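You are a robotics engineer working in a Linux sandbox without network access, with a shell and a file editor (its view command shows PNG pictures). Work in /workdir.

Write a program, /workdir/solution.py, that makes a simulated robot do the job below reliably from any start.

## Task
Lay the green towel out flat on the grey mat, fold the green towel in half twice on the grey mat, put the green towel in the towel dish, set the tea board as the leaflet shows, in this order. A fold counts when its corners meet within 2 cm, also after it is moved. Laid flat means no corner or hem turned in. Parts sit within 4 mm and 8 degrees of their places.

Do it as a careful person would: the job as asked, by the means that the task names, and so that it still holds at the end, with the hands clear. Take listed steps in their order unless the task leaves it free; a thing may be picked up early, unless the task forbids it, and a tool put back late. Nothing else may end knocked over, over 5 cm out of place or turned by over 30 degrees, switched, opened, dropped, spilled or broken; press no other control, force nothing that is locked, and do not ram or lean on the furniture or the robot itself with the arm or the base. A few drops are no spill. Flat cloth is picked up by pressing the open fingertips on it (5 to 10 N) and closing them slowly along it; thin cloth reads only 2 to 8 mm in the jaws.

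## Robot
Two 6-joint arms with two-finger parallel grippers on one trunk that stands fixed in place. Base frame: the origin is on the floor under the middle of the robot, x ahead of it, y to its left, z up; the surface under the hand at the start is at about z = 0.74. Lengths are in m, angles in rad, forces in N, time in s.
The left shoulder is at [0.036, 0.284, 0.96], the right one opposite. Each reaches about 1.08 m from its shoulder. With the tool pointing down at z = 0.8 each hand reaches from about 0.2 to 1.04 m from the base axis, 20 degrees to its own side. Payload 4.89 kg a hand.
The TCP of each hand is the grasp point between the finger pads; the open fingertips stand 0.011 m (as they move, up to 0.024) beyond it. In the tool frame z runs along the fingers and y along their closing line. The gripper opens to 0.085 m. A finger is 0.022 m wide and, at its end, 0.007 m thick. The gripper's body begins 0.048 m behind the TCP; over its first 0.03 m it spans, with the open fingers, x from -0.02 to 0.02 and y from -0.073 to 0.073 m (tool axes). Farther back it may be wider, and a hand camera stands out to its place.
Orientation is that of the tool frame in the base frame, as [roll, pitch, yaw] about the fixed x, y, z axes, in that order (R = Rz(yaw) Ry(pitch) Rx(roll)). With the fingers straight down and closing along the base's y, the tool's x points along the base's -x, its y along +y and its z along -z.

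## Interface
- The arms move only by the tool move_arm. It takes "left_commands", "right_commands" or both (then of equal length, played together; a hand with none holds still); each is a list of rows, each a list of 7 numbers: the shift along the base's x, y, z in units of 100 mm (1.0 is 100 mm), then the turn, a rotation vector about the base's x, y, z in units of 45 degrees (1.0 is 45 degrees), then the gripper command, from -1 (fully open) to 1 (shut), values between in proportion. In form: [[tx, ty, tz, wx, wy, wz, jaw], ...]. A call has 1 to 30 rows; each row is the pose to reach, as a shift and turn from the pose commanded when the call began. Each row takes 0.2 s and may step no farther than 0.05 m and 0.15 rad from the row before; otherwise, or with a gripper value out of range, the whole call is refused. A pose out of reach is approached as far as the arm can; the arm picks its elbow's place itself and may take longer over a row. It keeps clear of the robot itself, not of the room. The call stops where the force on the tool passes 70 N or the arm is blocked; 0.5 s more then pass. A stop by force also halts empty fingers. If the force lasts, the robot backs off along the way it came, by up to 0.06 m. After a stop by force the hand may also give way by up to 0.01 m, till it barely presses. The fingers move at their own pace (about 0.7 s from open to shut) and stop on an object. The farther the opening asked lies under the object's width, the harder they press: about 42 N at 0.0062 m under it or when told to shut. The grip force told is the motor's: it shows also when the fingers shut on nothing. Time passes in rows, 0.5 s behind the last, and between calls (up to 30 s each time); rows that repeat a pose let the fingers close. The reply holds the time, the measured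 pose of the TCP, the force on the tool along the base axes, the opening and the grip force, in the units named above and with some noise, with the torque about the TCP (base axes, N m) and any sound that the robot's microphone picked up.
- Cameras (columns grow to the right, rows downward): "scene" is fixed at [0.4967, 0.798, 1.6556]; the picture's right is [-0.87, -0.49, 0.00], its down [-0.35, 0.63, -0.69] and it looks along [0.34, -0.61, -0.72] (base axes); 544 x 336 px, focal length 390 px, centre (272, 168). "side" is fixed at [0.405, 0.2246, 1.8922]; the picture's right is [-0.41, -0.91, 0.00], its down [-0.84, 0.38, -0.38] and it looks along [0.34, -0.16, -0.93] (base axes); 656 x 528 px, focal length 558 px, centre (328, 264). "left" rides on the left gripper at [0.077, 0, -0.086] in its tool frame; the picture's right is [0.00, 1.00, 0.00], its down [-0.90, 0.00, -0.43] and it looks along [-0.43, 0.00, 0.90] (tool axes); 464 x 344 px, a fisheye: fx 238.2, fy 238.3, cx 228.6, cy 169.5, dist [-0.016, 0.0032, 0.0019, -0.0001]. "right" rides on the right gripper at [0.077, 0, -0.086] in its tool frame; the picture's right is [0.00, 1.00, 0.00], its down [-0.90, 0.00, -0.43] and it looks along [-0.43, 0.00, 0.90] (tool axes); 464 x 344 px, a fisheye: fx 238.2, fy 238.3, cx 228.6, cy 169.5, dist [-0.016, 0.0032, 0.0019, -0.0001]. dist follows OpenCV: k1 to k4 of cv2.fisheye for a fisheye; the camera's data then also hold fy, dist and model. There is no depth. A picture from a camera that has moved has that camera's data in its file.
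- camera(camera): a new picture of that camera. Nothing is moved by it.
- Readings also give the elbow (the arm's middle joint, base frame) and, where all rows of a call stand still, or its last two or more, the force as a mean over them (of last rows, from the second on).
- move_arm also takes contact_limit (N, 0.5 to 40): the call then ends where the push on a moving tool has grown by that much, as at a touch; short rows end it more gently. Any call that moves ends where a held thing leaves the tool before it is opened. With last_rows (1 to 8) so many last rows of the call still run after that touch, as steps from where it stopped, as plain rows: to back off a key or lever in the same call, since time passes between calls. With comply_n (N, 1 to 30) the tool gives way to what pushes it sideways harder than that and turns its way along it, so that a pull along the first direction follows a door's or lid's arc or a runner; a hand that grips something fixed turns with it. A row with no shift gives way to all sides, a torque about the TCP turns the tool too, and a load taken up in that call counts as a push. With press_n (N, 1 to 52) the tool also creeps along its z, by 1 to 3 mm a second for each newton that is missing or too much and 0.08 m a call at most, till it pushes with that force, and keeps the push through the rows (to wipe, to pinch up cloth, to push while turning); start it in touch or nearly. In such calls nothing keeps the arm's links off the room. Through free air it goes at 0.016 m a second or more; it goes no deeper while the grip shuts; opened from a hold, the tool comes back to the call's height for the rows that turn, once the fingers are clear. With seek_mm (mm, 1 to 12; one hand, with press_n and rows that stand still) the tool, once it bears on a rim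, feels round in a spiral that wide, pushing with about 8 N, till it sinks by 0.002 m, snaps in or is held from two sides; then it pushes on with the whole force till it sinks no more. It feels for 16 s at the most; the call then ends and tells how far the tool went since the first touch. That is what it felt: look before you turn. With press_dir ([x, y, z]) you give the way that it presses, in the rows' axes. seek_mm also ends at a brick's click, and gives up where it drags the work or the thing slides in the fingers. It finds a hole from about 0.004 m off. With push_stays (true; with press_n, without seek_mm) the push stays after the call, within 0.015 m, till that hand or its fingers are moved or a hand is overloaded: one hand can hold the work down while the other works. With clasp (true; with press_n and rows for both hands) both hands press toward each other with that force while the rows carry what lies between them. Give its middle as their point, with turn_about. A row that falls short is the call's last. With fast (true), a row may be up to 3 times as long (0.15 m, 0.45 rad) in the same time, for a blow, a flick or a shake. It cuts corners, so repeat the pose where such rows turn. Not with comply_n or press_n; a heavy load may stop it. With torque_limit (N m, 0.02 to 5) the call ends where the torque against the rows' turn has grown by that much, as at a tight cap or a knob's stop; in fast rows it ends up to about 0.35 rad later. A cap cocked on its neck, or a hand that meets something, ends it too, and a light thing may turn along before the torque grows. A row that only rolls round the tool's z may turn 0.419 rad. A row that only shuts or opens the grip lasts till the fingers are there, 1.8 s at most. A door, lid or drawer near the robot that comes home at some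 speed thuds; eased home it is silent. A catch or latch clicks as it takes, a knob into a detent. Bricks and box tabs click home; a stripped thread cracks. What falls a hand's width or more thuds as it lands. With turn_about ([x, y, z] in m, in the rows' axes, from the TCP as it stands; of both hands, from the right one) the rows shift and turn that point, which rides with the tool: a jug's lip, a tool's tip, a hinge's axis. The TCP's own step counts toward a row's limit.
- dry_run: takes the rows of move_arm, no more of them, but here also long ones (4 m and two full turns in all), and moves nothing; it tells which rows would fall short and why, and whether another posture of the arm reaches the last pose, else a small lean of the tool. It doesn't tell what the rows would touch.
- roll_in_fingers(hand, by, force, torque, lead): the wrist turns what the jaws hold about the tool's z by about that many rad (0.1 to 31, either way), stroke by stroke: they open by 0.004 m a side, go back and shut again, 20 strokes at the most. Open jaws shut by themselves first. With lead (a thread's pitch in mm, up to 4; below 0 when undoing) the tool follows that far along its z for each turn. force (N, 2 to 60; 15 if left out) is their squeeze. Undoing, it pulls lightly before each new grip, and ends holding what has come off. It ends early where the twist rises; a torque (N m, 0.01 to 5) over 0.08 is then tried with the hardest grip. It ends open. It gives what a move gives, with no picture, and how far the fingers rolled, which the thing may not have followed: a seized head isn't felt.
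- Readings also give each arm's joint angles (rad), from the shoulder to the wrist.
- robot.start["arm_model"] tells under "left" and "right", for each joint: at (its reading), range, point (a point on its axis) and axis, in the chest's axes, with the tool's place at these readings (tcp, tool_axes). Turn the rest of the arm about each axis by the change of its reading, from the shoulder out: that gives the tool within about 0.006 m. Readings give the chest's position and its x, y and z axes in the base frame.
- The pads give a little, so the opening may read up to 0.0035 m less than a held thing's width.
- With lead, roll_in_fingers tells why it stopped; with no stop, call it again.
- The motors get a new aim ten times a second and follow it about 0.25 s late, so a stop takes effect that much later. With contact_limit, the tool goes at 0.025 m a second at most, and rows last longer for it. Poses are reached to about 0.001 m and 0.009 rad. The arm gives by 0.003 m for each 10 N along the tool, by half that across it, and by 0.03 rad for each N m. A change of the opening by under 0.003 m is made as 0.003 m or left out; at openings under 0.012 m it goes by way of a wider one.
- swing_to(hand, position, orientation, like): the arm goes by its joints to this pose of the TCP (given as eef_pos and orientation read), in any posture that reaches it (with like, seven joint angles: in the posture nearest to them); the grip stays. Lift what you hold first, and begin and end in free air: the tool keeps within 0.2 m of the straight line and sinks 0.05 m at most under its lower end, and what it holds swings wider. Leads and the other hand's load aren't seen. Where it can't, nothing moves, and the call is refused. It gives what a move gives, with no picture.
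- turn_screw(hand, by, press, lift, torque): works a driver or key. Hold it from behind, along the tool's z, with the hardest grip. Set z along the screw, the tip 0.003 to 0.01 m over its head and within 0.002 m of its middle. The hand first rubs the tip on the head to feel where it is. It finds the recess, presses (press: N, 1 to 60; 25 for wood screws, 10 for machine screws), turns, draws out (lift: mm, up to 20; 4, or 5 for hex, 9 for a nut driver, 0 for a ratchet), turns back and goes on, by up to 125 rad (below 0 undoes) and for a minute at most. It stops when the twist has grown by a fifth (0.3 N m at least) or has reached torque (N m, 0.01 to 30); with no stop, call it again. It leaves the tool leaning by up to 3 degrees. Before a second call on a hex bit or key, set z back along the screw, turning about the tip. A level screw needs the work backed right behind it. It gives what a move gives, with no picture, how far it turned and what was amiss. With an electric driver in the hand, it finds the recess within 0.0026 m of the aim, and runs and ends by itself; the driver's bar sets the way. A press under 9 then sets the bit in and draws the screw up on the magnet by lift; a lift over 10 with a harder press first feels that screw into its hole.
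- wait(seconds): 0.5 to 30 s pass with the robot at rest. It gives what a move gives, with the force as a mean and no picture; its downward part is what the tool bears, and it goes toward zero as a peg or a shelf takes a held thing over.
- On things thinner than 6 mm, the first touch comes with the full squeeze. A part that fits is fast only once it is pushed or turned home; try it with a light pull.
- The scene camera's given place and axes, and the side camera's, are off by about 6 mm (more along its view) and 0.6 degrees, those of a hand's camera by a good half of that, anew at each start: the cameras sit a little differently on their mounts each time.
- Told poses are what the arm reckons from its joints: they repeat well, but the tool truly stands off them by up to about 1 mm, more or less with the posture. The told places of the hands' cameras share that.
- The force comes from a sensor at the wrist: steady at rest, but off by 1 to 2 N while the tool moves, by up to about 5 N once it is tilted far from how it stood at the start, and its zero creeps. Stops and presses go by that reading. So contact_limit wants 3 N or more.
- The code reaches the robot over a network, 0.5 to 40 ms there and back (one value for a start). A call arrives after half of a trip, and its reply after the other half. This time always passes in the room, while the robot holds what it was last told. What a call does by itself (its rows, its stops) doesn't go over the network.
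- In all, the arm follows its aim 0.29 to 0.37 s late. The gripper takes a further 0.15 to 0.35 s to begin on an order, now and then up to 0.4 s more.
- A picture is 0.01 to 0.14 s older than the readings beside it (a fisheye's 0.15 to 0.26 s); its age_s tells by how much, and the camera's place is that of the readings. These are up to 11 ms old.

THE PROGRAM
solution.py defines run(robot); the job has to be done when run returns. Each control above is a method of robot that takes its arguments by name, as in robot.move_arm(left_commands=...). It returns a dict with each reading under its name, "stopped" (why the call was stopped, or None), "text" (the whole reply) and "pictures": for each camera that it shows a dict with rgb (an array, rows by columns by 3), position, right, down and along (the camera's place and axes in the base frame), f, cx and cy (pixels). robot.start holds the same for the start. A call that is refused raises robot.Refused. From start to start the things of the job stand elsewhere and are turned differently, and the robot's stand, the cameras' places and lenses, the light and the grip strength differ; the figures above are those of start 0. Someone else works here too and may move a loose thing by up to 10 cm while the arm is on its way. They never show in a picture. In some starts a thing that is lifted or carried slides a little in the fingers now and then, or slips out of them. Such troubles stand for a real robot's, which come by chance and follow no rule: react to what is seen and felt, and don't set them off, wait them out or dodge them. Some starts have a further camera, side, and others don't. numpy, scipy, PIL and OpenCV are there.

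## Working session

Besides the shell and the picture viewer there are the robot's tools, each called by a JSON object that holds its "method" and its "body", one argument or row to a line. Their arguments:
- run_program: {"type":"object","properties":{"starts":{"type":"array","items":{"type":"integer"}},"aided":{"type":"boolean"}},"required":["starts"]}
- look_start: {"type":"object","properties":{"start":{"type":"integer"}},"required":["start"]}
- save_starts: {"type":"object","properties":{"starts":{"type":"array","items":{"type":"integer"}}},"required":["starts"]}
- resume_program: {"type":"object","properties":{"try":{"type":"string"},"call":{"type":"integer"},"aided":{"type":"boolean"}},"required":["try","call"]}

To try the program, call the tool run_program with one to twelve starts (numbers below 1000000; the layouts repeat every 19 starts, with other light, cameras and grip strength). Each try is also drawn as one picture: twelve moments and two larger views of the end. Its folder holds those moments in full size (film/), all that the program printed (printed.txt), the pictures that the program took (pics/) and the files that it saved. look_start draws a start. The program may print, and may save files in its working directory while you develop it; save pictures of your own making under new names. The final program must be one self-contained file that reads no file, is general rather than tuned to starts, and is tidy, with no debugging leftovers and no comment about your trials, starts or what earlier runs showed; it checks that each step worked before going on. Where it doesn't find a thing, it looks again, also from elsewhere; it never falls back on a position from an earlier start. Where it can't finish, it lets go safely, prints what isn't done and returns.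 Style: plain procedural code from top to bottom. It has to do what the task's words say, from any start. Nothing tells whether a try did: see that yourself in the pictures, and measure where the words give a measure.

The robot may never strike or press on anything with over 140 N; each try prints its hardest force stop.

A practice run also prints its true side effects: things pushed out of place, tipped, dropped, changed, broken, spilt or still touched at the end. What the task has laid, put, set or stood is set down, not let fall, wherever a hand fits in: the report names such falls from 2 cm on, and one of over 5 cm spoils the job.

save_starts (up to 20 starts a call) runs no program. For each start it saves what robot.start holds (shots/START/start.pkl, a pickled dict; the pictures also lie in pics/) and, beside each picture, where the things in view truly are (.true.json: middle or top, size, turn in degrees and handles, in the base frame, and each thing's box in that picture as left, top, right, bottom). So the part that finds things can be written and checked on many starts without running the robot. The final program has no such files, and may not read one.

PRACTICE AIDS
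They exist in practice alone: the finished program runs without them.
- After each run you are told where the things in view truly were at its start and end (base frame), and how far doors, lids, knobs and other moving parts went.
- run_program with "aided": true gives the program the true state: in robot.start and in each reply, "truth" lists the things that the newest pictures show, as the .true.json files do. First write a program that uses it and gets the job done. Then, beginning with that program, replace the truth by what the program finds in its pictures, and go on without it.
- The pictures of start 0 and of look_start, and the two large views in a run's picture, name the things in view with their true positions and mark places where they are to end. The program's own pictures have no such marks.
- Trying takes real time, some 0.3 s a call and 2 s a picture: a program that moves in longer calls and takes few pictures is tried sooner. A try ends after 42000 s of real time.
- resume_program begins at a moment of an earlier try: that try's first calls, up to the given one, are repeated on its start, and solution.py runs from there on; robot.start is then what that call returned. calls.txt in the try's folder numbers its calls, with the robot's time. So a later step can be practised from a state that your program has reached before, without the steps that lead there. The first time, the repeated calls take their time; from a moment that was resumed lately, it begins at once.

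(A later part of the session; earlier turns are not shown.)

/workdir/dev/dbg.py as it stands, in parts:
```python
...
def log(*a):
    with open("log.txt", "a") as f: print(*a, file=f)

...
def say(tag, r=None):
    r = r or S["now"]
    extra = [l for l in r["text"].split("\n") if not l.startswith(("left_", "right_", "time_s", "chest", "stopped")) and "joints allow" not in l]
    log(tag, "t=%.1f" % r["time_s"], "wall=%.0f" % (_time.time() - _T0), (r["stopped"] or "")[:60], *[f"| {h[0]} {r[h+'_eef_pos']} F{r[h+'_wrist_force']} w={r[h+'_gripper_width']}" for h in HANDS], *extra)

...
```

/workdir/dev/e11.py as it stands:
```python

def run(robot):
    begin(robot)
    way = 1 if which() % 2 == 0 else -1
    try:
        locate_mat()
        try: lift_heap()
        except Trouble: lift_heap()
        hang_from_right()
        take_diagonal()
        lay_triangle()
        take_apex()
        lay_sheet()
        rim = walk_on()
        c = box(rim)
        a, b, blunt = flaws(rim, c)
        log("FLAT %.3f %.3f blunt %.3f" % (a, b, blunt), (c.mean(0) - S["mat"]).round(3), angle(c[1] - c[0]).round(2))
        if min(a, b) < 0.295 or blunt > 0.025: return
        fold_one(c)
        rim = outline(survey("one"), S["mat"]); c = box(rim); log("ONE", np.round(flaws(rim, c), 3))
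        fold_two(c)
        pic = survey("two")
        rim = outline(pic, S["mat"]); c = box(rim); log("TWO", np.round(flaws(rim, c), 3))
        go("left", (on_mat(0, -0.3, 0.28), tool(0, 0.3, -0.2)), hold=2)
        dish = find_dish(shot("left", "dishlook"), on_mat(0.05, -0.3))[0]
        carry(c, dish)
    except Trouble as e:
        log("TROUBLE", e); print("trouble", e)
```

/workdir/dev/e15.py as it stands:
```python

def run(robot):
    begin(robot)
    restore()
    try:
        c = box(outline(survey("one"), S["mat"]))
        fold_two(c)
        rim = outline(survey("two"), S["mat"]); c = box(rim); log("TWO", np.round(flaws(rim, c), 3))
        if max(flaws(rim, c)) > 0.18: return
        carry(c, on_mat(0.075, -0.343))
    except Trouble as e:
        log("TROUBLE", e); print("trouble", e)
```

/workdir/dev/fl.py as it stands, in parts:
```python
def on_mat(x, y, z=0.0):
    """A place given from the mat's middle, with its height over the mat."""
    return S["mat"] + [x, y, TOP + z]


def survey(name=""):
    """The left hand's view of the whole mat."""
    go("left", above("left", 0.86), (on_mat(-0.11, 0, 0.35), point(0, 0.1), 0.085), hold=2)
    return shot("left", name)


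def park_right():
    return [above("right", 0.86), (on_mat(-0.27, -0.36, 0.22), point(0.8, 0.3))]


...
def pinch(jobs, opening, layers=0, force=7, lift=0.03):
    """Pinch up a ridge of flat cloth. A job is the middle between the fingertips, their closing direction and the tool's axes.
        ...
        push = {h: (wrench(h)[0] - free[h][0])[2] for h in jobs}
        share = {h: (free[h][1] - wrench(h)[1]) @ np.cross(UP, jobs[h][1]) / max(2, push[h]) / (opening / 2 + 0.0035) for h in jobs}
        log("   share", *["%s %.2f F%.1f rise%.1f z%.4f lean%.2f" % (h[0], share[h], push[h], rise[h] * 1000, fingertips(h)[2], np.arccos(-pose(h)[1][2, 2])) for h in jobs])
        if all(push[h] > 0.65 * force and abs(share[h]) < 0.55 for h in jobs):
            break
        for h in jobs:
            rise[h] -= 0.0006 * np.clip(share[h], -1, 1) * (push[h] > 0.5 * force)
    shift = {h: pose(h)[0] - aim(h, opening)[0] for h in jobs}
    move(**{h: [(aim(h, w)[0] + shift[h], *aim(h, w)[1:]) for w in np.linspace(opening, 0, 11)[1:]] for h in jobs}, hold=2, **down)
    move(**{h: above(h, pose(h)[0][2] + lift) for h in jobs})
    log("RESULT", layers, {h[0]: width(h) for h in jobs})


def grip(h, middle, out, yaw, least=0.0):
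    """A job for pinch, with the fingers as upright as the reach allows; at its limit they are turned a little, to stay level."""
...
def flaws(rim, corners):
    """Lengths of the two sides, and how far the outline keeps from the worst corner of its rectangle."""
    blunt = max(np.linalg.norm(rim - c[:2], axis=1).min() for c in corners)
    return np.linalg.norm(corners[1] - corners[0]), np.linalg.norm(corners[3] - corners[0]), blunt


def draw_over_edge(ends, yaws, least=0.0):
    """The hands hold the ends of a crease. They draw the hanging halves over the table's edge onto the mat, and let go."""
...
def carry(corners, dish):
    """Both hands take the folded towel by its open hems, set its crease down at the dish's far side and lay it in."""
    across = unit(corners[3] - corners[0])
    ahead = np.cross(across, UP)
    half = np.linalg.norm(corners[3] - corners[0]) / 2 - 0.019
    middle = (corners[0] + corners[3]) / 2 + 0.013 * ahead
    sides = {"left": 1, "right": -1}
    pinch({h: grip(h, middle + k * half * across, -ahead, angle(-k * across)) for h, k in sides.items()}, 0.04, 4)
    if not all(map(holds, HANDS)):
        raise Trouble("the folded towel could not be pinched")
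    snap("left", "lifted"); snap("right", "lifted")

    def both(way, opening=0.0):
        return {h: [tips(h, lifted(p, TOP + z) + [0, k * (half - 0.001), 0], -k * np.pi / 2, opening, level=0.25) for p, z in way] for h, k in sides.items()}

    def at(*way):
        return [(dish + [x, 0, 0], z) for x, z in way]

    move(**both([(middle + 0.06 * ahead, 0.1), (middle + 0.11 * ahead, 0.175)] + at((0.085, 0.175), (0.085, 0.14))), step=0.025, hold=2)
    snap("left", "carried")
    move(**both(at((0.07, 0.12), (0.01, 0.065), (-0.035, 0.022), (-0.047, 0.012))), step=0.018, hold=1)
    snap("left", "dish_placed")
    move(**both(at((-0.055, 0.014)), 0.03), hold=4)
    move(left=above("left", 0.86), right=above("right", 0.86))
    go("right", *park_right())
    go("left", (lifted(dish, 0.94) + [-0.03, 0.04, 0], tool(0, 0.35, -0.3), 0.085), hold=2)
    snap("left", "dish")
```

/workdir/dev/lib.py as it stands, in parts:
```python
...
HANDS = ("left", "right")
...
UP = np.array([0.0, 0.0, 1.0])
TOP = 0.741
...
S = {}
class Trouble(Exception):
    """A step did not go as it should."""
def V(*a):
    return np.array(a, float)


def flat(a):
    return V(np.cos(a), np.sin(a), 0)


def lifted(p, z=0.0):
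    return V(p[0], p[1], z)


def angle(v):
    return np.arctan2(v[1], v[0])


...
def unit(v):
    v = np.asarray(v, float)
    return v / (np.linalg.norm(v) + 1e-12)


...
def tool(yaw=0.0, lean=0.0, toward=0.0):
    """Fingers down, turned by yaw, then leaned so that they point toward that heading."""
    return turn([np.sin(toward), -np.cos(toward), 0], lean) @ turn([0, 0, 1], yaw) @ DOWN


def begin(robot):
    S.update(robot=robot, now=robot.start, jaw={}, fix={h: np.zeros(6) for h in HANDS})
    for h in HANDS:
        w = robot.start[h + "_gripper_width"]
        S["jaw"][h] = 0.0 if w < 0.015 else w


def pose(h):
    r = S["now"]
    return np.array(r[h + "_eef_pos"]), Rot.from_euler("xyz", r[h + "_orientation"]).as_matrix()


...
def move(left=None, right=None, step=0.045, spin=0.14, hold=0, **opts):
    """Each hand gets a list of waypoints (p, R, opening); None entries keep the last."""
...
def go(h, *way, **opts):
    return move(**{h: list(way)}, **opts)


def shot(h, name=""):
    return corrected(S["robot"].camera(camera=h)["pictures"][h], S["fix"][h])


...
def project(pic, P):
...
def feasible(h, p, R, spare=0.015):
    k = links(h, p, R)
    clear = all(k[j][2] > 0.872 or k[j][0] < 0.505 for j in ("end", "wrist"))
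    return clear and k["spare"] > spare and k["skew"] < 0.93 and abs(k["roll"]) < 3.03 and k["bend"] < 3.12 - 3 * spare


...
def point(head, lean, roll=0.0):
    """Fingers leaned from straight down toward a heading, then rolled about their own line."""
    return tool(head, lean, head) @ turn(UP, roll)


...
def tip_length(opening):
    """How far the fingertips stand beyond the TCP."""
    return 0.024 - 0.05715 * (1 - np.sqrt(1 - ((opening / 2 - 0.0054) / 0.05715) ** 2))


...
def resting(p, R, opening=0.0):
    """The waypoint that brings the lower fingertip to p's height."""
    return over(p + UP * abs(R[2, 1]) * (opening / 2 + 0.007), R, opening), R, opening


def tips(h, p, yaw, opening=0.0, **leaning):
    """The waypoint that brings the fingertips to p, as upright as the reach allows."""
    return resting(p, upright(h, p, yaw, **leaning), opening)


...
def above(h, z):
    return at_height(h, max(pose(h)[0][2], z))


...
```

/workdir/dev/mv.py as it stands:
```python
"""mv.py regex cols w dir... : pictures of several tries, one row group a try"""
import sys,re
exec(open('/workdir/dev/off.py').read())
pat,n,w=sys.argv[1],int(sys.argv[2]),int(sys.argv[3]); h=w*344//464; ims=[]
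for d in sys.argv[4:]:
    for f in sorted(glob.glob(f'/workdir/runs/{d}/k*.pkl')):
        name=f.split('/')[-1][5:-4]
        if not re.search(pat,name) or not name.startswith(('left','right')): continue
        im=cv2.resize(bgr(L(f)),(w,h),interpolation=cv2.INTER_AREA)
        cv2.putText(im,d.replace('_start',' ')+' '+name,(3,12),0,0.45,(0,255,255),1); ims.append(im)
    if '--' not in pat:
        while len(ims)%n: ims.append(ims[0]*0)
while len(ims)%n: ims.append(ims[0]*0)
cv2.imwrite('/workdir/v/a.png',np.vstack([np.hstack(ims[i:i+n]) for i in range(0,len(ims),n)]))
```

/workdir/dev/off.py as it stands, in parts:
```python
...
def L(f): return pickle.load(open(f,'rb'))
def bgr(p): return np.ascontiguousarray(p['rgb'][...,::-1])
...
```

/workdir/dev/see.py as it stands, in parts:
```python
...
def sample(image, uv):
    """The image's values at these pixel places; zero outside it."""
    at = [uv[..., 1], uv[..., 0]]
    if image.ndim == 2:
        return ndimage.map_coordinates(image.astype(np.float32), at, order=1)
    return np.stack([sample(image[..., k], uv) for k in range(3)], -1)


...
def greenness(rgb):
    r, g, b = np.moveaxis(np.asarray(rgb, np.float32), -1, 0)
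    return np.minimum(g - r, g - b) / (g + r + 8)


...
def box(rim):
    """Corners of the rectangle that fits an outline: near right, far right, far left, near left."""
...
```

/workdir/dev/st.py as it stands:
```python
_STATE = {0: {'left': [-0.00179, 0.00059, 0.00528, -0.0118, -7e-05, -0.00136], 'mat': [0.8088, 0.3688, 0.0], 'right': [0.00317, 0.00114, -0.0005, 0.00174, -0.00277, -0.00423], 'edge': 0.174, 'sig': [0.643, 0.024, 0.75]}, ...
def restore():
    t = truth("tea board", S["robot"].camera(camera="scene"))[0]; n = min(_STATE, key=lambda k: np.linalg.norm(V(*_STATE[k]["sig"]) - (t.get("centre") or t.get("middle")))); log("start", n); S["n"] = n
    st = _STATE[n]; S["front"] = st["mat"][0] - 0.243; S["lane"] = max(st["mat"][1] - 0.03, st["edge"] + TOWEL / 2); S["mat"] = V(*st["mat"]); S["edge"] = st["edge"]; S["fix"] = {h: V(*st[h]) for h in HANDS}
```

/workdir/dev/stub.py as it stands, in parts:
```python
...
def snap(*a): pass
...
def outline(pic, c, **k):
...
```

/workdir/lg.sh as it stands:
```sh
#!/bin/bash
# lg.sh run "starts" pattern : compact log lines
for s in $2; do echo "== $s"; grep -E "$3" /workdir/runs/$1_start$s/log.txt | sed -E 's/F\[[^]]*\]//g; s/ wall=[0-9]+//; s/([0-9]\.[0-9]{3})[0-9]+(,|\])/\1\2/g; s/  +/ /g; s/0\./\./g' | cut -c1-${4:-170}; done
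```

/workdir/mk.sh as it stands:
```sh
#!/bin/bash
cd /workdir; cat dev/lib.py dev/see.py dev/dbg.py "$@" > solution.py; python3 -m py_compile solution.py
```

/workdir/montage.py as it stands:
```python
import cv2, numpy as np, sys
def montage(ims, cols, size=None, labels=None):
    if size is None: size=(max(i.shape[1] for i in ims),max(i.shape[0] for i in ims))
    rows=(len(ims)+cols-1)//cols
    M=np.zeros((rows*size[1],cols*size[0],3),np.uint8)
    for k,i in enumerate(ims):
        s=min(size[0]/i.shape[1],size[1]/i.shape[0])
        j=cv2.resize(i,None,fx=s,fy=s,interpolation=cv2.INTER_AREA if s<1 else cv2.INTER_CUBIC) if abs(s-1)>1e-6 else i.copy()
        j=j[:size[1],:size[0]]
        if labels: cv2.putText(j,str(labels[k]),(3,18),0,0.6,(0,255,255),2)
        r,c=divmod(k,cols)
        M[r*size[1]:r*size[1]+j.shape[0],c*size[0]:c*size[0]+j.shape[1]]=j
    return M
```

```bash
cd /workdir && sed -i 's/}\[pic\]/}[pic.replace("tugged","one")]/' dev/stub.py && ./mk.sh dev/fl.py dev/e11.py; python3 dev/fake.py 0 1 6 7; ./mk.sh dev/fl.py dev/st.py dev/e15.py
```

```text
0 ok 342 gap [0.022, 159.0, 3.0, 3.0] spare {'left': [0.016, 159.0], 'right': [0.006, 21.0]}
1 ok 344 gap [0.022, 149.0, 3.0, 3.0] spare {'left': [0.018, 159.0], 'right': [0.008, 9.0]}
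6 ok 342 gap [0.01, 42.0, 4.0, 2.0] spare {'left': [0.011, 104.0], 'right': [0.017, 9.0]}
("a place is out of the right arm's reach",) ['pinch({h: grip(h, ends[h], across, angle(ahead), least[h]) f', 'move(**{h: aim(h, opening, 0.003 + 0.001 * layers) for h in ']
INFEASIBLE right [0.62  0.434 0.767] {'end': [0.525, 0.216, 0.856], 'wrist': [0.459, 0.352, 0.927], 'spare': 0.022, 'bend': 1.161, 'roll': -0.485, 'skew': 0.338}
trouble a place is out of the right arm's reach
7 ok 277 gap [0.053, 42.0, 4.0, 2.0] spare {'left': [0.051, 109.0], 'right': [0.002, 10.0]}
```

```bash
cd /workdir && sed -i 's/k\[j\]\[2\] > 0.872 or k\[j\]\[0\] < 0.505/k[j][2] > 0.872 - max(0, 0.565 - k[j][0])/' dev/lib.py && ./mk.sh dev/fl.py dev/e11.py; python3 dev/fake.py 0 7 12 9; ./mk.sh dev/fl.py dev/st.py dev/e15.py
```

```text
0 ok 342 gap [0.022, 159.0, 3.0, 3.0] spare {'left': [0.016, 159.0], 'right': [0.006, 21.0]}
7 ok 343 gap [0.028, 161.0, 3.0, 3.0] spare {'left': [0.018, 159.0], 'right': [0.002, 10.0]}
12 ok 343 gap [0.028, 161.0, 3.0, 3.0] spare {'left': [0.018, 159.0], 'right': [0.003, 10.0]}
9 ok 342 gap [0.022, 149.0, 3.0, 3.0] spare {'left': [0.018, 159.0], 'right': [0.006, 9.0]}
```

{"method": "resume_program", "body": {
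  "try": "038_start0",
  "call": 115,
  "aided": true
}}

```text
start 0: the program ran to its end; ended at 324 s after 48 calls; force stops 0; side effects: none; picture: runs/043_start0/film.png
truly, at the start (base frame, m): green towel middle [0.973, -0.197, 0.758], its own corners [[0.983, -0.15, 0.741], [1.053, -0.249, 0.766], [0.984, -0.303, 0.741], [0.864, -0.089, 0.741]], 32% lying open; grey mat top [0.81, 0.37, 0.741], turned -90.0 degrees; towel dish top [0.885, 0.027, 0.744], turned -90.0 degrees; tea board middle [0.643, 0.024, 0.75], turned 92.0 degrees; clay teapot middle [0.761, -0.162, 0.766], turned -94.0 degrees; tea strainer middle [0.716, -0.289, 0.759], turned -172.0 degrees; teapot lid middle [0.779, -0.257, 0.756], turned -94.0 degrees; tasting cup middle [0.653, -0.111, 0.757], turned 87.0 degrees; tasting cup middle [0.642, -0.185, 0.757], turned -84.0 degrees; tasting cup middle [0.64, -0.26, 0.757], turned -64.0 degrees; leaflet middle [0.57, -0.447, 0.873], turned 0.0 degrees; brown sugar jar middle [0.605, -0.605, 0.807], turned 0.0 degrees; syrup stand middle [0.77, -0.65, 0.764], turned 0.0 degrees; pump collar middle [0.495, -0.63, 0.755], turned 0.0 degrees; honey jar middle [0.935, -0.605, 0.807], turned 0.0 degrees
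truly, at the end (base frame, m): green towel middle [0.894, 0.038, 0.755], its own corners [[0.826, -0.043, 0.751], [0.815, -0.042, 0.747], [0.816, -0.032, 0.754], [0.978, 0.093, 0.745]], 24% lying open; grey mat top [0.81, 0.37, 0.741], turned -90.0 degrees; towel dish top [0.885, 0.027, 0.744], turned -90.0 degrees; tea board middle [0.643, 0.024, 0.75], turned 92.0 degrees; clay teapot middle [0.761, -0.162, 0.766], turned -94.0 degrees; tea strainer middle [0.716, -0.289, 0.759], turned -172.0 degrees; teapot lid middle [0.779, -0.257, 0.756], turned -94.0 degrees; tasting cup middle [0.653, -0.111, 0.757], turned 87.0 degrees; tasting cup middle [0.642, -0.185, 0.757], turned -84.0 degrees; tasting cup middle [0.64, -0.26, 0.757], turned -64.0 degrees; towel dish middle [0.885, 0.027, 0.75], turned -90.0 degrees; leaflet middle [1.139, 0.0, 0.873], turned -90.0 degrees
```

{"method": "resume_program", "body": {
  "try": "038_start16",
  "call": 111,
  "aided": true
}}

```text
start 16: the program ran to its end; ended at 315 s after 47 calls; force stops 0; side effects: none; picture: runs/044_start16/film.png
truly, at the start (base frame, m): green towel middle [0.944, -0.288, 0.76], its own corners [[0.99, -0.205, 0.741], [1.004, -0.342, 0.744], [0.908, -0.29, 0.789], [0.9, -0.186, 0.741]], 29% lying open; grey mat top [0.81, 0.32, 0.741], turned -90.0 degrees; towel dish top [0.885, -0.023, 0.744], turned -90.0 degrees; tea board middle [0.688, 0.002, 0.75], turned -93.0 degrees; clay teapot middle [0.716, -0.183, 0.766], turned -94.0 degrees; tea strainer middle [0.699, -0.319, 0.759], turned -74.0 degrees; teapot lid middle [0.81, -0.329, 0.756], turned -80.0 degrees; tasting cup middle [0.637, -0.153, 0.757], turned -106.0 degrees; tasting cup middle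 [0.618, -0.231, 0.757], turned 135.0 degrees; tasting cup middle [0.626, -0.334, 0.757], turned -95.0 degrees; leaflet middle [0.57, -0.496, 0.873], turned 0.0 degrees; brown sugar jar middle [0.605, -0.655, 0.807], turned 0.0 degrees; pump collar middle [0.495, -0.68, 0.755], turned 0.0 degrees; syrup stand middle [0.77, -0.7, 0.764], turned 0.0 degrees; towel dish middle [0.885, -0.023, 0.75], turned -90.0 degrees
truly, at the end (base frame, m): green towel middle [0.898, -0.009, 0.754], its own corners [[0.817, -0.093, 0.752], [0.821, -0.075, 0.758], [0.818, -0.004, 0.745], [0.83, -0.094, 0.745]], 26% lying open; grey mat top [0.81, 0.32, 0.741], turned -90.0 degrees; towel dish top [0.885, -0.023, 0.744], turned -90.0 degrees; tea board middle [0.688, 0.002, 0.75], turned -93.0 degrees; clay teapot middle [0.716, -0.183, 0.766], turned -94.0 degrees; tea strainer middle [0.699, -0.319, 0.759], turned -74.0 degrees; teapot lid middle [0.81, -0.329, 0.756], turned -80.0 degrees; tasting cup middle [0.637, -0.153, 0.757], turned -106.0 degrees; tasting cup middle [0.618, -0.231, 0.757], turned 135.0 degrees; tasting cup middle [0.626, -0.334, 0.757], turned -95.0 degrees; towel dish middle [0.885, -0.023, 0.75], turned -90.0 degrees; leaflet middle [1.162, -0.102, 0.873], turned -80.0 degrees
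```

```bash
cd /workdir; rm -f v/a.png; python3 dev/mv.py "two|lifted|carried|dish" 8 232 043_start0 044_start16; for r in 043:0 044:16; do ./lg.sh ${r%:*} ${r#*:} "towel (two|lifted|carr|dish)|RESULT|TWO|TROU|flicker" 170 | uniq -w 40; done
```

```text
== 0
RESULT 0 {'l': .001, 'r': .0029}
 towel lifted open .45 own [[.628, .201, .742], [.624, .478, .742], [.632, .475, .746], [.625, .212, .743]] top .79 spread .277 k4
 towel two open .25 own [[.629, .174, .743], [.629, .175, .745], [.63, .185, .75], [.642, .182, .742]] top .764 spread .015 k7
TWO [.164 .155 .008]
RESULT 4 {'l': .003, 'r': .007}
 towel lifted open .23 own [[.659, .183, .777], [.656, .181, .768], [.653, .192, .781], [.642, .183, .744]] top .797 spread .040 k8
 towel carried open .09 own [[.968, -.033, .888], [.966, -.032, .88], [.962, -.025, .896], [.976, .095, .745]] top .923 spread .193 k10
 towel dish_placed open .21 own [[.838, -.041, .758], [.833, -.042, .751], [.834, -.031, .765], [.974, .095, .745]] top .785 spread .197 k11
 towel dish open .24 own [[.826, -.043, .751], [.815, -.042, .747], [.816, -.032, .754], [.978, .093, .745]] top .782 spread .212 k12
== 16
RESULT 0 {'l': .002, 'r': .0033}
 towel lifted open .45 own [[.629, .421, .746], [.633, .407, .745], [.626, .149, .745], [.624, .145, .742]] top .792 spread .276 k4
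 towel two open .25 own [[.627, .142, .749], [.633, .163, .75], [.638, .16, .742], [.629, .148, .743]] top .774 spread .022 k7
TWO [.163 .157 .016]
RESULT 4 {'l': .002, 'r': .0036}
 towel lifted open .23 own [[.656, .16, .79], [.657, .171, .788], [.639, .16, .742], [.658, .151, .777]] top .795 spread .051 k8
 towel carried open .14 own [[.966, -.076, .904], [.971, -.064, .906], [.861, .035, .751], [.969, -.08, .888]] top .912 spread .216 k10
 towel dish_placed open .23 own [[.84, -.08, .772], [.843, -.069, .77], [.817, -.004, .745], [.837, -.089, .756]] top .798 spread .088 k11
 towel dish open .26 own [[.817, -.093, .752], [.821, -.075, .758], [.818, -.004, .745], [.83, -.094, .745]] top .795 spread .091 k12
```

View /workdir/v/a.png

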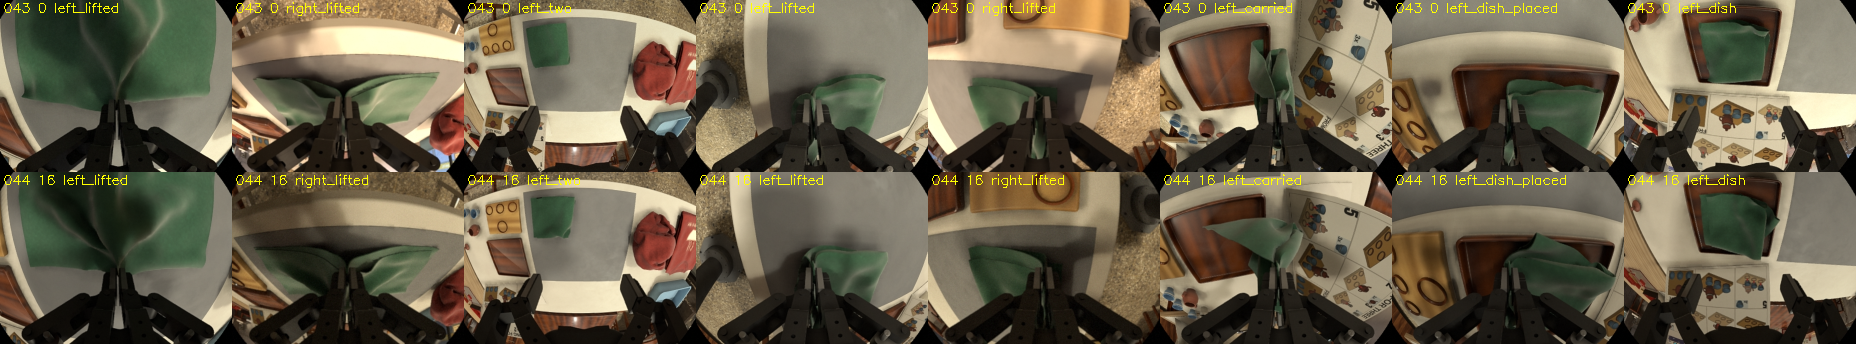

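```bash
cd /workdir
rm -f v/a.png; python3 - <<'E'
exec(open('/workdir/dev/off.py').read())
ims=[]
for f in ('runs/040_start16/k002_left_tugged.pkl','runs/044_start16/k005_right_lifted.pkl','runs/043_start0/k008_left_lifted.pkl','runs/044_start16/k010_left_carried.pkl'):
    im=bgr(L(f)).astype(np.float32); im=np.clip((im/255)**0.7*300,0,255).astype(np.uint8)
    ims.append(cv2.resize(im[40:280],None,fx=2,fy=2,interpolation=cv2.INTER_CUBIC))
cv2.imwrite('v/a.png',np.vstack([np.hstack(ims[:2]),np.hstack(ims[2:])]))
E
```

```text
(no output)
```

View /workdir/v/a.png

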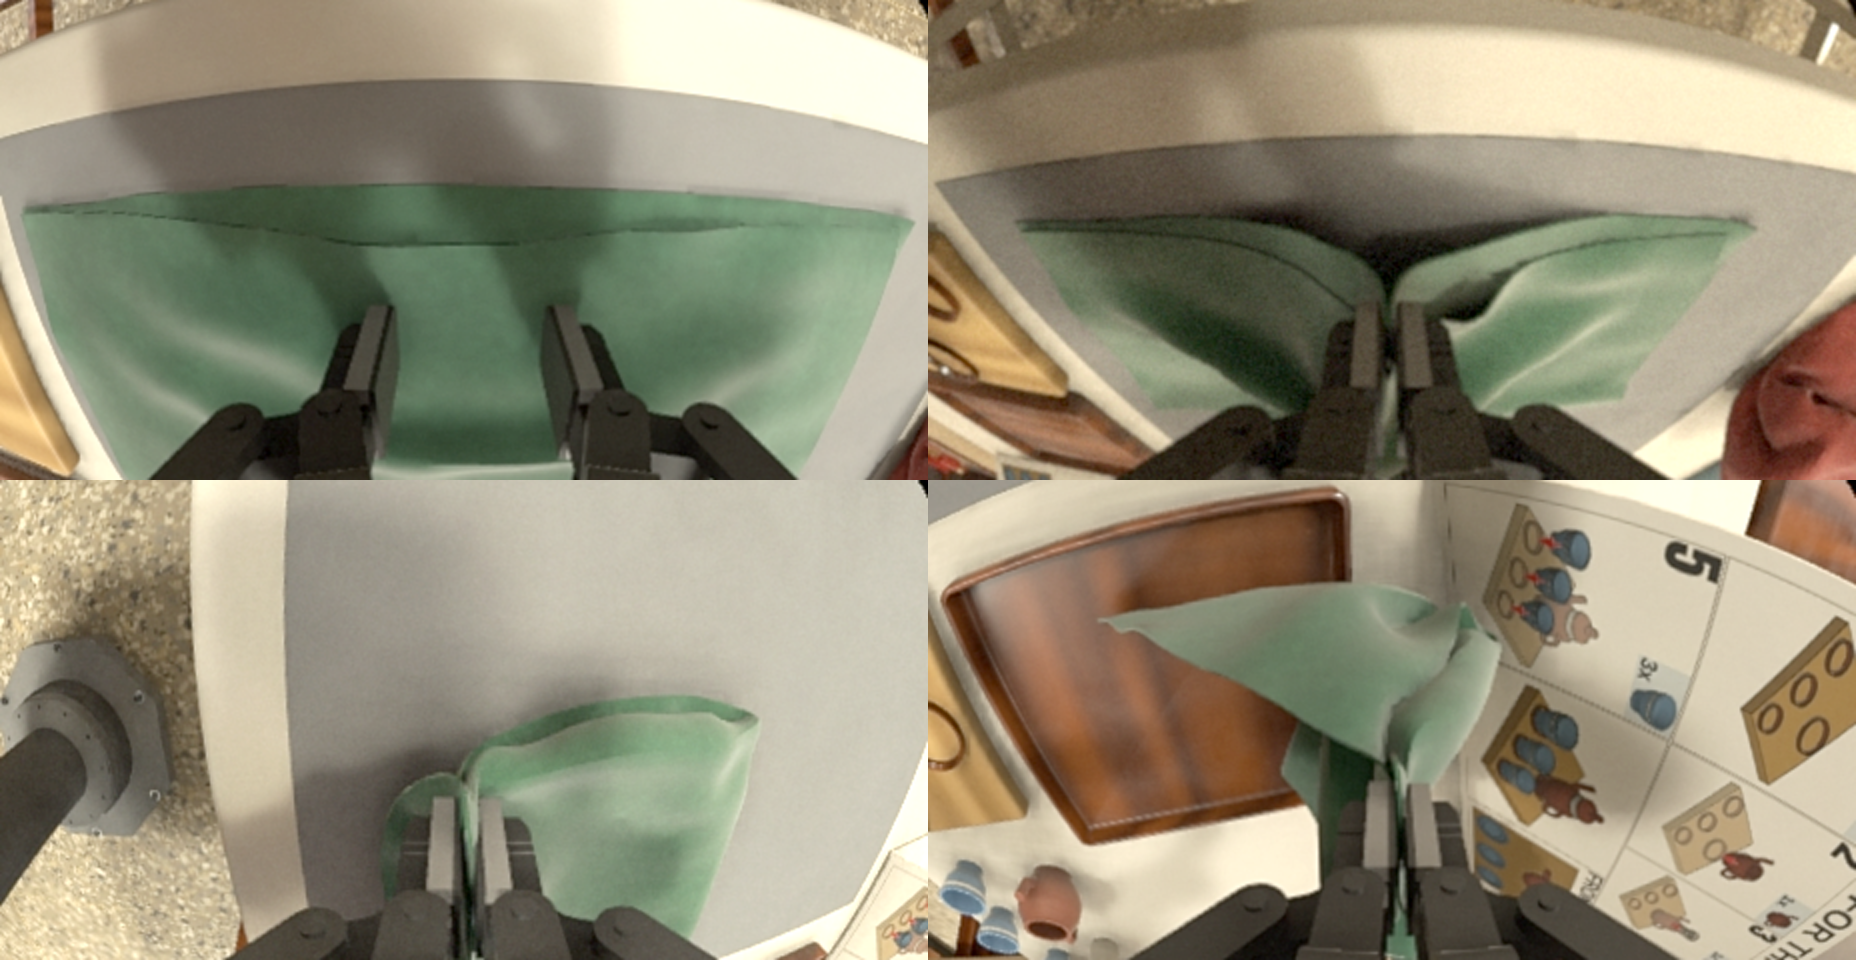

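```bash
cd /workdir && for r in 040:16 041:0 043:0 044:16; do ./lg.sh ${r%:*} ${r#*:} "towel (hung|two)|^hung" 150; done; rm -f v/a.png; python3 - <<'E'
exec(open('/workdir/dev/off.py').read())
ims=[]
for d in ('040_start16','041_start0','043_start0','044_start16'):
    a=bgr(L(glob.glob(f'runs/{d}/k*left_hung.pkl')[0]))[20:300,90:370]
    b=cv2.resize(bgr(L(glob.glob(f'runs/{d}/k*left_two.pkl')[0]))[20:160,105:245],None,fx=2,fy=2,interpolation=cv2.INTER_CUBIC)
    im=np.vstack([a,b]).astype(np.float32); ims.append(np.clip((im/255)**0.7*280,0,255).astype(np.uint8))
cv2.imwrite('v/a.png',np.hstack(ims))
E
```

```text
== 16
hung t=271.2 | l [.509, .291, .865] w=.002 | r [.510, .142, .867] w=.0033
 towel hung open .09 own [[.511, .126, .699], [.511, .139, .71], [.536, .149, .706], [.517, .142, .697]] top .861 spread .035 k6
 towel two open .26 own [[.626, .14, .748], [.635, .147, .749], [.638, .147, .742], [.628, .144, .744]] top .772 spread .015 k7
== 0
hung t=276.9 | l [.508, .332, .864] w=.0019 | r [.509, .188, .867] w=.0032
 towel hung open .08 own [[.52, .181, .698], [.519, .179, .699], [.505, .188, .703], [.529, .187, .707]] top .859 spread .024 k6
 towel two open .26 own [[.629, .188, .743], [.628, .182, .745], [.629, .19, .749], [.641, .192, .742]] top .769 spread .017 k7
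== 0
hung t=275.5 | l [.509, .329, .864] w=.0019 | r [.508, .189, .866] w=.0029
 towel hung open .08 own [[.516, .175, .698], [.515, .177, .699], [.504, .191, .704], [.523, .192, .704]] top .859 spread .021 k6
 towel two open .25 own [[.629, .174, .743], [.629, .175, .745], [.63, .185, .75], [.642, .182, .742]] top .764 spread .015 k7
== 16
hung t=268.4 | l [.509, .285, .864] w=.002 | r [.510, .142, .867] w=.0033
 towel hung open .1 own [[.514, .138, .697], [.505, .163, .706], [.531, .16, .702], [.517, .142, .697]] top .86 spread .028 k6
 towel two open .25 own [[.627, .142, .749], [.633, .163, .75], [.638, .16, .742], [.629, .148, .743]] top .774 spread .022 k7
```

View /workdir/v/a.png

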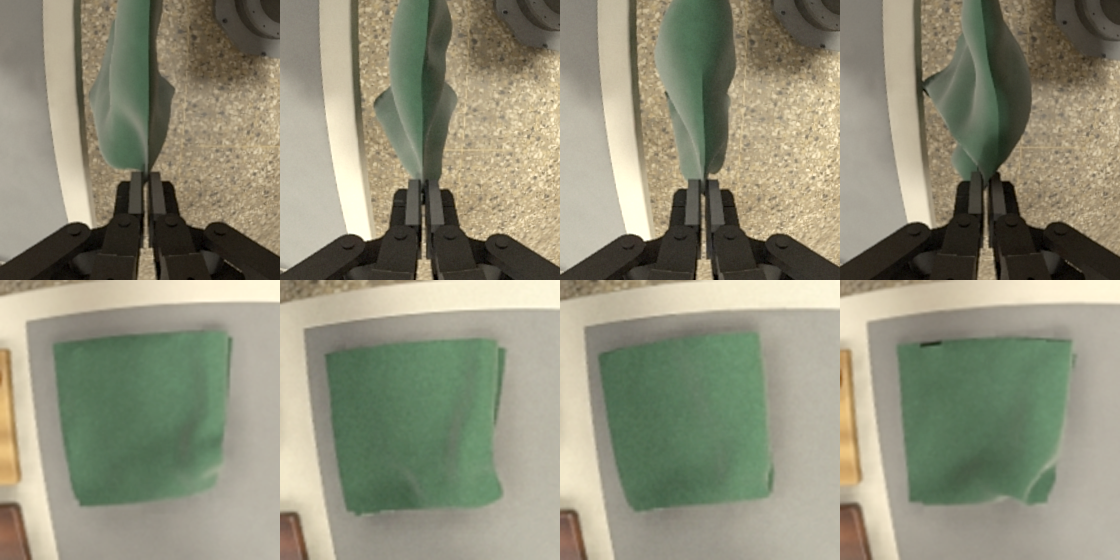

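```bash
cd /workdir && cat > dev/e16.py <<'E'

def fold_b(corners):
    across = unit(corners[3] + corners[2] - corners[1] - corners[0])
    ahead, middle = np.cross(across, UP), corners.mean(0)
    hem, crease = (corners[0] + corners[3]) / 2, (corners[1] + corners[2]) / 2
    go("left", (on_mat(-0.05, 0.12, 0.25),))
    pinch({"right": grip("right", hem + 0.0125 * ahead, -ahead, angle(across))}, 0.034, 2, lift=0.008)
    snap("right", "lifted")
    def right(p, yaw, opening=0.0):
        R = tool(yaw + np.pi / 2, 0.45, yaw)
        return p - R[:, 2] * tip_length(0), R, opening
    ends = {"right": hem + 0.029 * ahead, "left": crease - 0.009 * ahead}
    go("right", right(lifted(ends["right"], TOP + 0.012), angle(ahead)), step=0.01, spin=0.1)
    pinch({"left": grip("left", ends["left"], across, angle(ahead))}, 0.04, lift=0.01)
    snap("left", "lifted")
    half, middle = np.linalg.norm(ends["left"] - ends["right"]) / 2 - 0.001, (ends["left"] + ends["right"]) / 2
    goal = V(S["mat"][0] - 0.13, S["edge"] + 0.045 + half, 0)
    def both(way, opening=0.0):
        return dict(left=[tips("left", lifted(p, TOP + z) + half * flat(yaw), yaw, opening) for p, z, yaw in way],
                    right=[right(lifted(p, TOP + z + 0.004) - half * flat(yaw), yaw, opening) for p, z, yaw in way])
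    move(**both([(middle + (goal - middle) * t, 0.175, angle(ahead) * (1 - t) + np.pi / 2 * t) for t in (0, 0.25, 0.5, 0.75, 1)]), step=0.03, spin=0.1)
    at = lambda *way: [(V(S["mat"][0] + x, goal[1], 0), z, np.pi / 2) for x, z in way]
    move(**both(at((-0.29, 0.17), (-0.3, 0.1))), step=0.04, hold=2); say("hung")
    snap("left", "hung")
    move(**both(at((-0.19, 0.095), (-0.11, 0.055), (-0.058, 0.018), (-0.043, 0.008))), step=0.025, hold=1); say("placed")
    snap("left", "placed")
    move(**both(at((-0.04, 0.016)), 0.03), hold=4)
    move(left=above("left", 0.86), right=above("right", 0.86))
    go("right", *park_right())


def run(robot):
    begin(robot)
    restore()
    try:
        c = box(outline(survey("one"), S["mat"]))
        fold_b(c)
        rim = outline(survey("two"), S["mat"]); c = box(rim); log("TWO", np.round(flaws(rim, c), 3))
        if max(flaws(rim, c)) > 0.19: return
        carry(c, on_mat(0.075, -0.343))
    except Trouble as e:
        log("TROUBLE", e); print("trouble", e)
E
python3 - <<'E'
s=open('dev/fl.py').read()
s=s.replace("middle = (corners[0] + corners[3]) / 2 + 0.013 * ahead","middle = (corners[0] + corners[3]) / 2 + 0.025 * ahead").replace("for h, k in sides.items()}, 0.04, 4)","for h, k in sides.items()}, 0.06, 4)")
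s=s.replace("at((0.085, 0.175), (0.085, 0.14))","at((0.085, 0.175), (0.085, 0.12))").replace("at((0.07, 0.12), (0.01, 0.065), (-0.035, 0.022), (-0.047, 0.012))","at((0.07, 0.1), (0.02, 0.055), (-0.015, 0.022), (-0.027, 0.012))").replace("at((-0.055, 0.014)), 0.03)","at((-0.045, 0.014)), 0.05)")
open('dev/fl.py','w').write(s)
E
./mk.sh dev/fl.py dev/st.py dev/e16.py
```

```text
(no output)
```

{"method": "resume_program", "body": {
  "try": "038_start16",
  "call": 111,
  "aided": true
}}

```text
start 16: the program ran to its end; ended at 284 s after 27 calls; force stops 0; side effects: none; picture: runs/045_start16/film.png
truly, at the start (base frame, m): green towel middle [0.944, -0.288, 0.76], its own corners [[0.99, -0.205, 0.741], [1.004, -0.342, 0.744], [0.908, -0.29, 0.789], [0.9, -0.186, 0.741]], 29% lying open; grey mat top [0.81, 0.32, 0.741], turned -90.0 degrees; towel dish top [0.885, -0.023, 0.744], turned -90.0 degrees; tea board middle [0.688, 0.002, 0.75], turned -93.0 degrees; clay teapot middle [0.716, -0.183, 0.766], turned -94.0 degrees; tea strainer middle [0.699, -0.319, 0.759], turned -74.0 degrees; teapot lid middle [0.81, -0.329, 0.756], turned -80.0 degrees; tasting cup middle [0.637, -0.153, 0.757], turned -106.0 degrees; tasting cup middle [0.618, -0.231, 0.757], turned 135.0 degrees; tasting cup middle [0.626, -0.334, 0.757], turned -95.0 degrees; leaflet middle [0.57, -0.496, 0.873], turned 0.0 degrees; brown sugar jar middle [0.605, -0.655, 0.807], turned 0.0 degrees; pump collar middle [0.495, -0.68, 0.755], turned 0.0 degrees; syrup stand middle [0.77, -0.7, 0.764], turned 0.0 degrees; towel dish middle [0.885, -0.023, 0.75], turned -90.0 degrees
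truly, at the end (base frame, m): green towel middle [0.69, 0.257, 0.75], its own corners [[0.58, 0.327, 0.741], [0.648, 0.133, 0.744], [0.677, 0.114, 0.742], [0.621, 0.299, 0.742]], 35% lying open; grey mat top [0.81, 0.32, 0.741], turned -90.0 degrees; towel dish top [0.885, -0.023, 0.744], turned -90.0 degrees; tea board middle [0.688, 0.002, 0.75], turned -93.0 degrees; clay teapot middle [0.716, -0.183, 0.766], turned -94.0 degrees; tea strainer middle [0.699, -0.319, 0.759], turned -74.0 degrees; teapot lid middle [0.81, -0.329, 0.756], turned -80.0 degrees; tasting cup middle [0.637, -0.153, 0.757], turned -106.0 degrees; tasting cup middle [0.618, -0.231, 0.757], turned 135.0 degrees; tasting cup middle [0.626, -0.334, 0.757], turned -95.0 degrees; towel dish middle [0.885, -0.023, 0.75], turned -90.0 degrees
```

{"method": "resume_program", "body": {
  "try": "038_start0",
  "call": 115,
  "aided": true
}}

```text
start 0: the program ran to its end; ended at 306 s after 33 calls; force stops 0; side effects: none; picture: runs/046_start0/film.png
truly, at the start (base frame, m): green towel middle [0.973, -0.197, 0.758], its own corners [[0.983, -0.15, 0.741], [1.053, -0.249, 0.766], [0.984, -0.303, 0.741], [0.864, -0.089, 0.741]], 32% lying open; grey mat top [0.81, 0.37, 0.741], turned -90.0 degrees; towel dish top [0.885, 0.027, 0.744], turned -90.0 degrees; tea board middle [0.643, 0.024, 0.75], turned 92.0 degrees; clay teapot middle [0.761, -0.162, 0.766], turned -94.0 degrees; tea strainer middle [0.716, -0.289, 0.759], turned -172.0 degrees; teapot lid middle [0.779, -0.257, 0.756], turned -94.0 degrees; tasting cup middle [0.653, -0.111, 0.757], turned 87.0 degrees; tasting cup middle [0.642, -0.185, 0.757], turned -84.0 degrees; tasting cup middle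 [0.64, -0.26, 0.757], turned -64.0 degrees; leaflet middle [0.57, -0.447, 0.873], turned 0.0 degrees; brown sugar jar middle [0.605, -0.605, 0.807], turned 0.0 degrees; syrup stand middle [0.77, -0.65, 0.764], turned 0.0 degrees; pump collar middle [0.495, -0.63, 0.755], turned 0.0 degrees; honey jar middle [0.935, -0.605, 0.807], turned 0.0 degrees
truly, at the end (base frame, m): green towel middle [0.69, 0.295, 0.747], its own corners [[0.561, 0.337, 0.741], [0.569, 0.363, 0.747], [0.635, 0.192, 0.742], [0.68, 0.164, 0.746]], 36% lying open; grey mat top [0.81, 0.37, 0.741], turned -90.0 degrees; towel dish top [0.885, 0.027, 0.744], turned -90.0 degrees; tea board middle [0.643, 0.024, 0.75], turned 92.0 degrees; clay teapot middle [0.761, -0.162, 0.766], turned -94.0 degrees; tea strainer middle [0.716, -0.289, 0.759], turned -172.0 degrees; teapot lid middle [0.779, -0.257, 0.756], turned -94.0 degrees; tasting cup middle [0.653, -0.111, 0.757], turned 87.0 degrees; tasting cup middle [0.642, -0.185, 0.757], turned -84.0 degrees; tasting cup middle [0.64, -0.26, 0.757], turned -64.0 degrees; towel dish middle [0.885, 0.027, 0.75], turned -90.0 degrees
```

```bash
cd /workdir; rm -f v/a.png; python3 dev/mv.py "two|lifted|hung|_placed|dish$" 9 210 045_start16 046_start0; for r in 045:16 046:0; do ./lg.sh ${r%:*} ${r#*:} "towel (two|lifted|hung|carr|dish )|RESULT|TWO|TROU|flicker|INF" 170 | uniq -w 40; done
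```

```text
== 16
RESULT 2 {'r': .0033}
 towel lifted open .48 own [[.623, .428, .746], [.623, .424, .747], [.611, .145, .746], [.625, .131, .742]] top .764 spread .297 k2
RESULT 0 {'l': .0043}
 towel lifted open .46 own [[.63, .429, .746], [.628, .42, .745], [.621, .141, .745], [.631, .129, .742]] top .776 spread .300 k3
 towel hung open .16 own [[.596, .32, .741], [.476, .139, .724], [.565, .13, .733], [.612, .3, .742]] top .859 spread .218 k4
 towel two open .35 own [[.58, .327, .741], [.648, .133, .744], [.677, .114, .742], [.621, .299, .742]] top .773 spread .234 k6
TWO [.161 .249 .071]
== 0
RESULT 2 {'r': .0019}
 towel lifted open .49 own [[.637, .179, .742], [.625, .488, .742], [.616, .486, .743], [.613, .201, .742]] top .764 spread .309 k2
RESULT 0 {'l': .0032}
 towel lifted open .45 own [[.639, .179, .742], [.638, .488, .742], [.621, .466, .742], [.618, .2, .742]] top .782 spread .309 k3
 towel hung open .16 own [[.516, .311, .626], [.504, .351, .634], [.485, .191, .711], [.519, .19, .725]] top .856 spread .186 k4
 towel two open .36 own [[.561, .337, .741], [.569, .363, .747], [.635, .192, .742], [.68, .164, .746]] top .768 spread .228 k6
TWO [.169 .243 .066]
```

View /workdir/v/a.png

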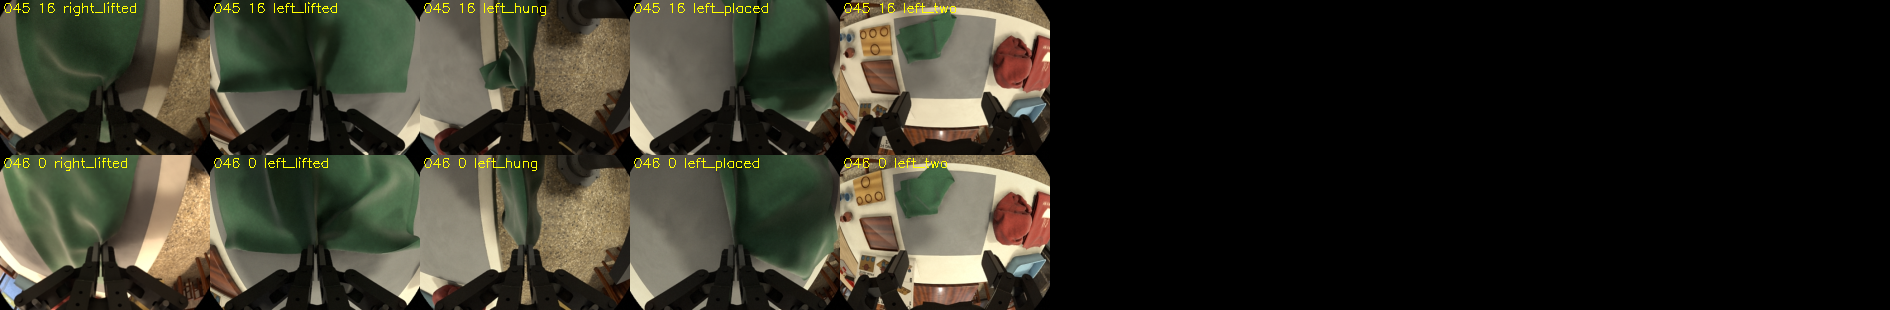

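```bash
cd /workdir
cat > dev/e17.py <<'E'

def hem_at(pic, place, ahead):
    """How far ahead of that place the towel's outline begins."""
    steps = np.arange(-0.015, 0.02, 0.0002)
    points = lifted(place, TOP + 0.001) + np.linspace(-0.025, 0.025, 26)[:, None, None] * np.cross(UP, ahead) + steps[:, None] * ahead
    green = ndimage.gaussian_filter1d(greenness(sample(pic["rgb"], project(pic, points)).mean(0)), 2)
    return steps[np.argmax(green > (np.median(green[:25]) + np.median(green[-25:])) / 2)]


def bare_margin(hem, ahead):
    """The left hand pushes the upper hem back until a strip of the lower one shows. Gives the place of the lower hem."""
    down = dict(press_n=6, press_dir=[0, 0, -1])
    R = tool(angle(ahead))
    go("left", *[resting(lifted(hem + 0.028 * ahead, TOP + z), R, 0.04) for z in (0.07, 0.015)], hold=1)
    go("left", resting(lifted(hem + 0.028 * ahead, TOP + 0.004), R, 0.04), step=0.008)
    go("left", (None,), hold=2, **down)
    stroke, before = 0.010, hem_at(shot("left", "pressed"), hem, ahead)
    for _ in range(4):
        go("left", (pose("left")[0] + stroke * ahead,), step=0.005, hold=2, **down)
        now = hem_at(shot("left", "tugged"), hem, ahead)
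        log("   hem", round(before, 4), round(now, 4))
        stroke, before = now - before, now
        if stroke < 0.0015:
            break
    go("left", above("left", 0.83))
    return hem + now * ahead


def fold_p(corners):
    across = unit(corners[3] + corners[2] - corners[1] - corners[0])
    ahead = np.cross(across, UP)
    ends = {"right": bare_margin((corners[0] + corners[3]) / 2, ahead) + 0.0035 * ahead, "left": (corners[1] + corners[2]) / 2 - 0.009 * ahead}
    least = {"right": 0.45, "left": 0.0}
    go("left", (pose("left")[0] + 0.12 * ahead,))
    pinch({h: grip(h, ends[h], across, angle(ahead), least[h]) for h in HANDS}, 0.04)
    snap("right", "lifted")
    if not all(map(holds, HANDS)):
        raise Trouble("the folded towel's middle line could not be pinched")
    half, middle = np.linalg.norm(ends["left"] - ends["right"]) / 2 - 0.001, (ends["left"] + ends["right"]) / 2
    goal = V(S["mat"][0] - 0.13, S["edge"] + 0.015 + half, 0)
    move(**{h: [tips(h, middle + (goal - middle) * t + k * half * flat(yaw) + (TOP + 0.175) * UP, yaw, least=least[h])
                for t in (0, 0.25, 0.5, 0.75, 1) for yaw in [angle(ahead) * (1 - t) + np.pi / 2 * t]]
            for h, k in zip(HANDS, (1, -1))}, step=0.03, spin=0.1)
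    draw_over_edge({"left": goal[1] + half, "right": goal[1] - half}, dict.fromkeys(HANDS, np.pi / 2), least["right"])


def carry1(corners, dish):
    inward = unit(corners[2] - corners[0])
    go("left", (on_mat(0.05, 0.05, 0.2), point(-2.2, 0.5)))
    pinch({"right": grip("right", corners[0] + 0.023 * inward, np.cross(UP, inward), angle(inward))}, 0.082, lift=0.02)
    snap("left", "lifted"); snap("right", "lifted")
    go("left", (on_mat(-0.05, 0.0, 0.25), point(-1.2, 0.7)))
    d = flat(np.pi / 4)
    at = lambda c, *way: [tips("right", lifted(c + s * d, TOP + z), np.pi / 4, least=0.3) for s, z in way]
    go("right", *at(corners[0], (0.08, 0.12), (0.14, 0.23)), *at(dish, (0.085, 0.23), (0.085, 0.2)), step=0.025, hold=2)
    snap("left", "carried")
    go("right", *at(dish, (0.07, 0.175), (0.0, 0.11), (-0.07, 0.035), (-0.092, 0.012)), step=0.02, hold=1)
    snap("left", "dish_placed")
    go("right", (None, None, 0.05), hold=4)
    go("right", *park_right())
    go("left", (lifted(dish, 0.94) + [-0.03, 0.04, 0], tool(0, 0.35, -0.3), 0.085), hold=2)
    snap("left", "dish")


def run(robot):
    begin(robot)
    restore()
    try:
        c = box(outline(survey("one"), S["mat"]))
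        fold_p(c)
        rim = outline(survey("two"), S["mat"]); c = box(rim); log("TWO", np.round(flaws(rim, c), 3))
        if max(flaws(rim, c)) > 0.19: return
        carry1(c, on_mat(0.075, -0.343))
    except Trouble as e:
        log("TROUBLE", e); print("trouble", e)
E
./mk.sh dev/fl.py dev/st.py dev/e17.py; python3 - <<'E'
exec(open('/workdir/dev/off.py').read())
exec(open('/workdir/dev/e17.py').read())
for f,x,y in (('runs/040_start16/k002_left_tugged.pkl',.627,.282),('runs/039_start0/k002_left_tugged.pkl',.627,.336)):
    print(hem_at(L(f),V(x,y,0),flat(0))+x)
import types
S["robot"]=types.SimpleNamespace(start=pickle.load(open('/workdir/shots/7/start.pkl','rb')))
print([feasible("left",p,R) for p,R in ((V(.86,.37,.941),point(-2.2,.5)),(V(.76,.32,.99),point(-1.2,.7)))])
for my in (.32,.37,.47): print([feasible("right",*tips("right",V(.945,my-.283,TOP+z),np.pi/4,least=.3)[:2],0) for z in (.23,.2)])
E
```

```text
0.626
0.628
[np.True_, np.True_]
[np.True_, np.True_]
[np.True_, np.True_]
[np.True_, np.True_]
```

```bash
cd /workdir && sed -i 's/for w in np.linspace(opening, 0, 11)\[1:\]\]/for w in np.linspace(opening, 0, int(opening \/ 0.004) + 1)[1:]]/' dev/fl.py && ./mk.sh dev/fl.py dev/st.py dev/e17.py
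```

```text
(no output)
```

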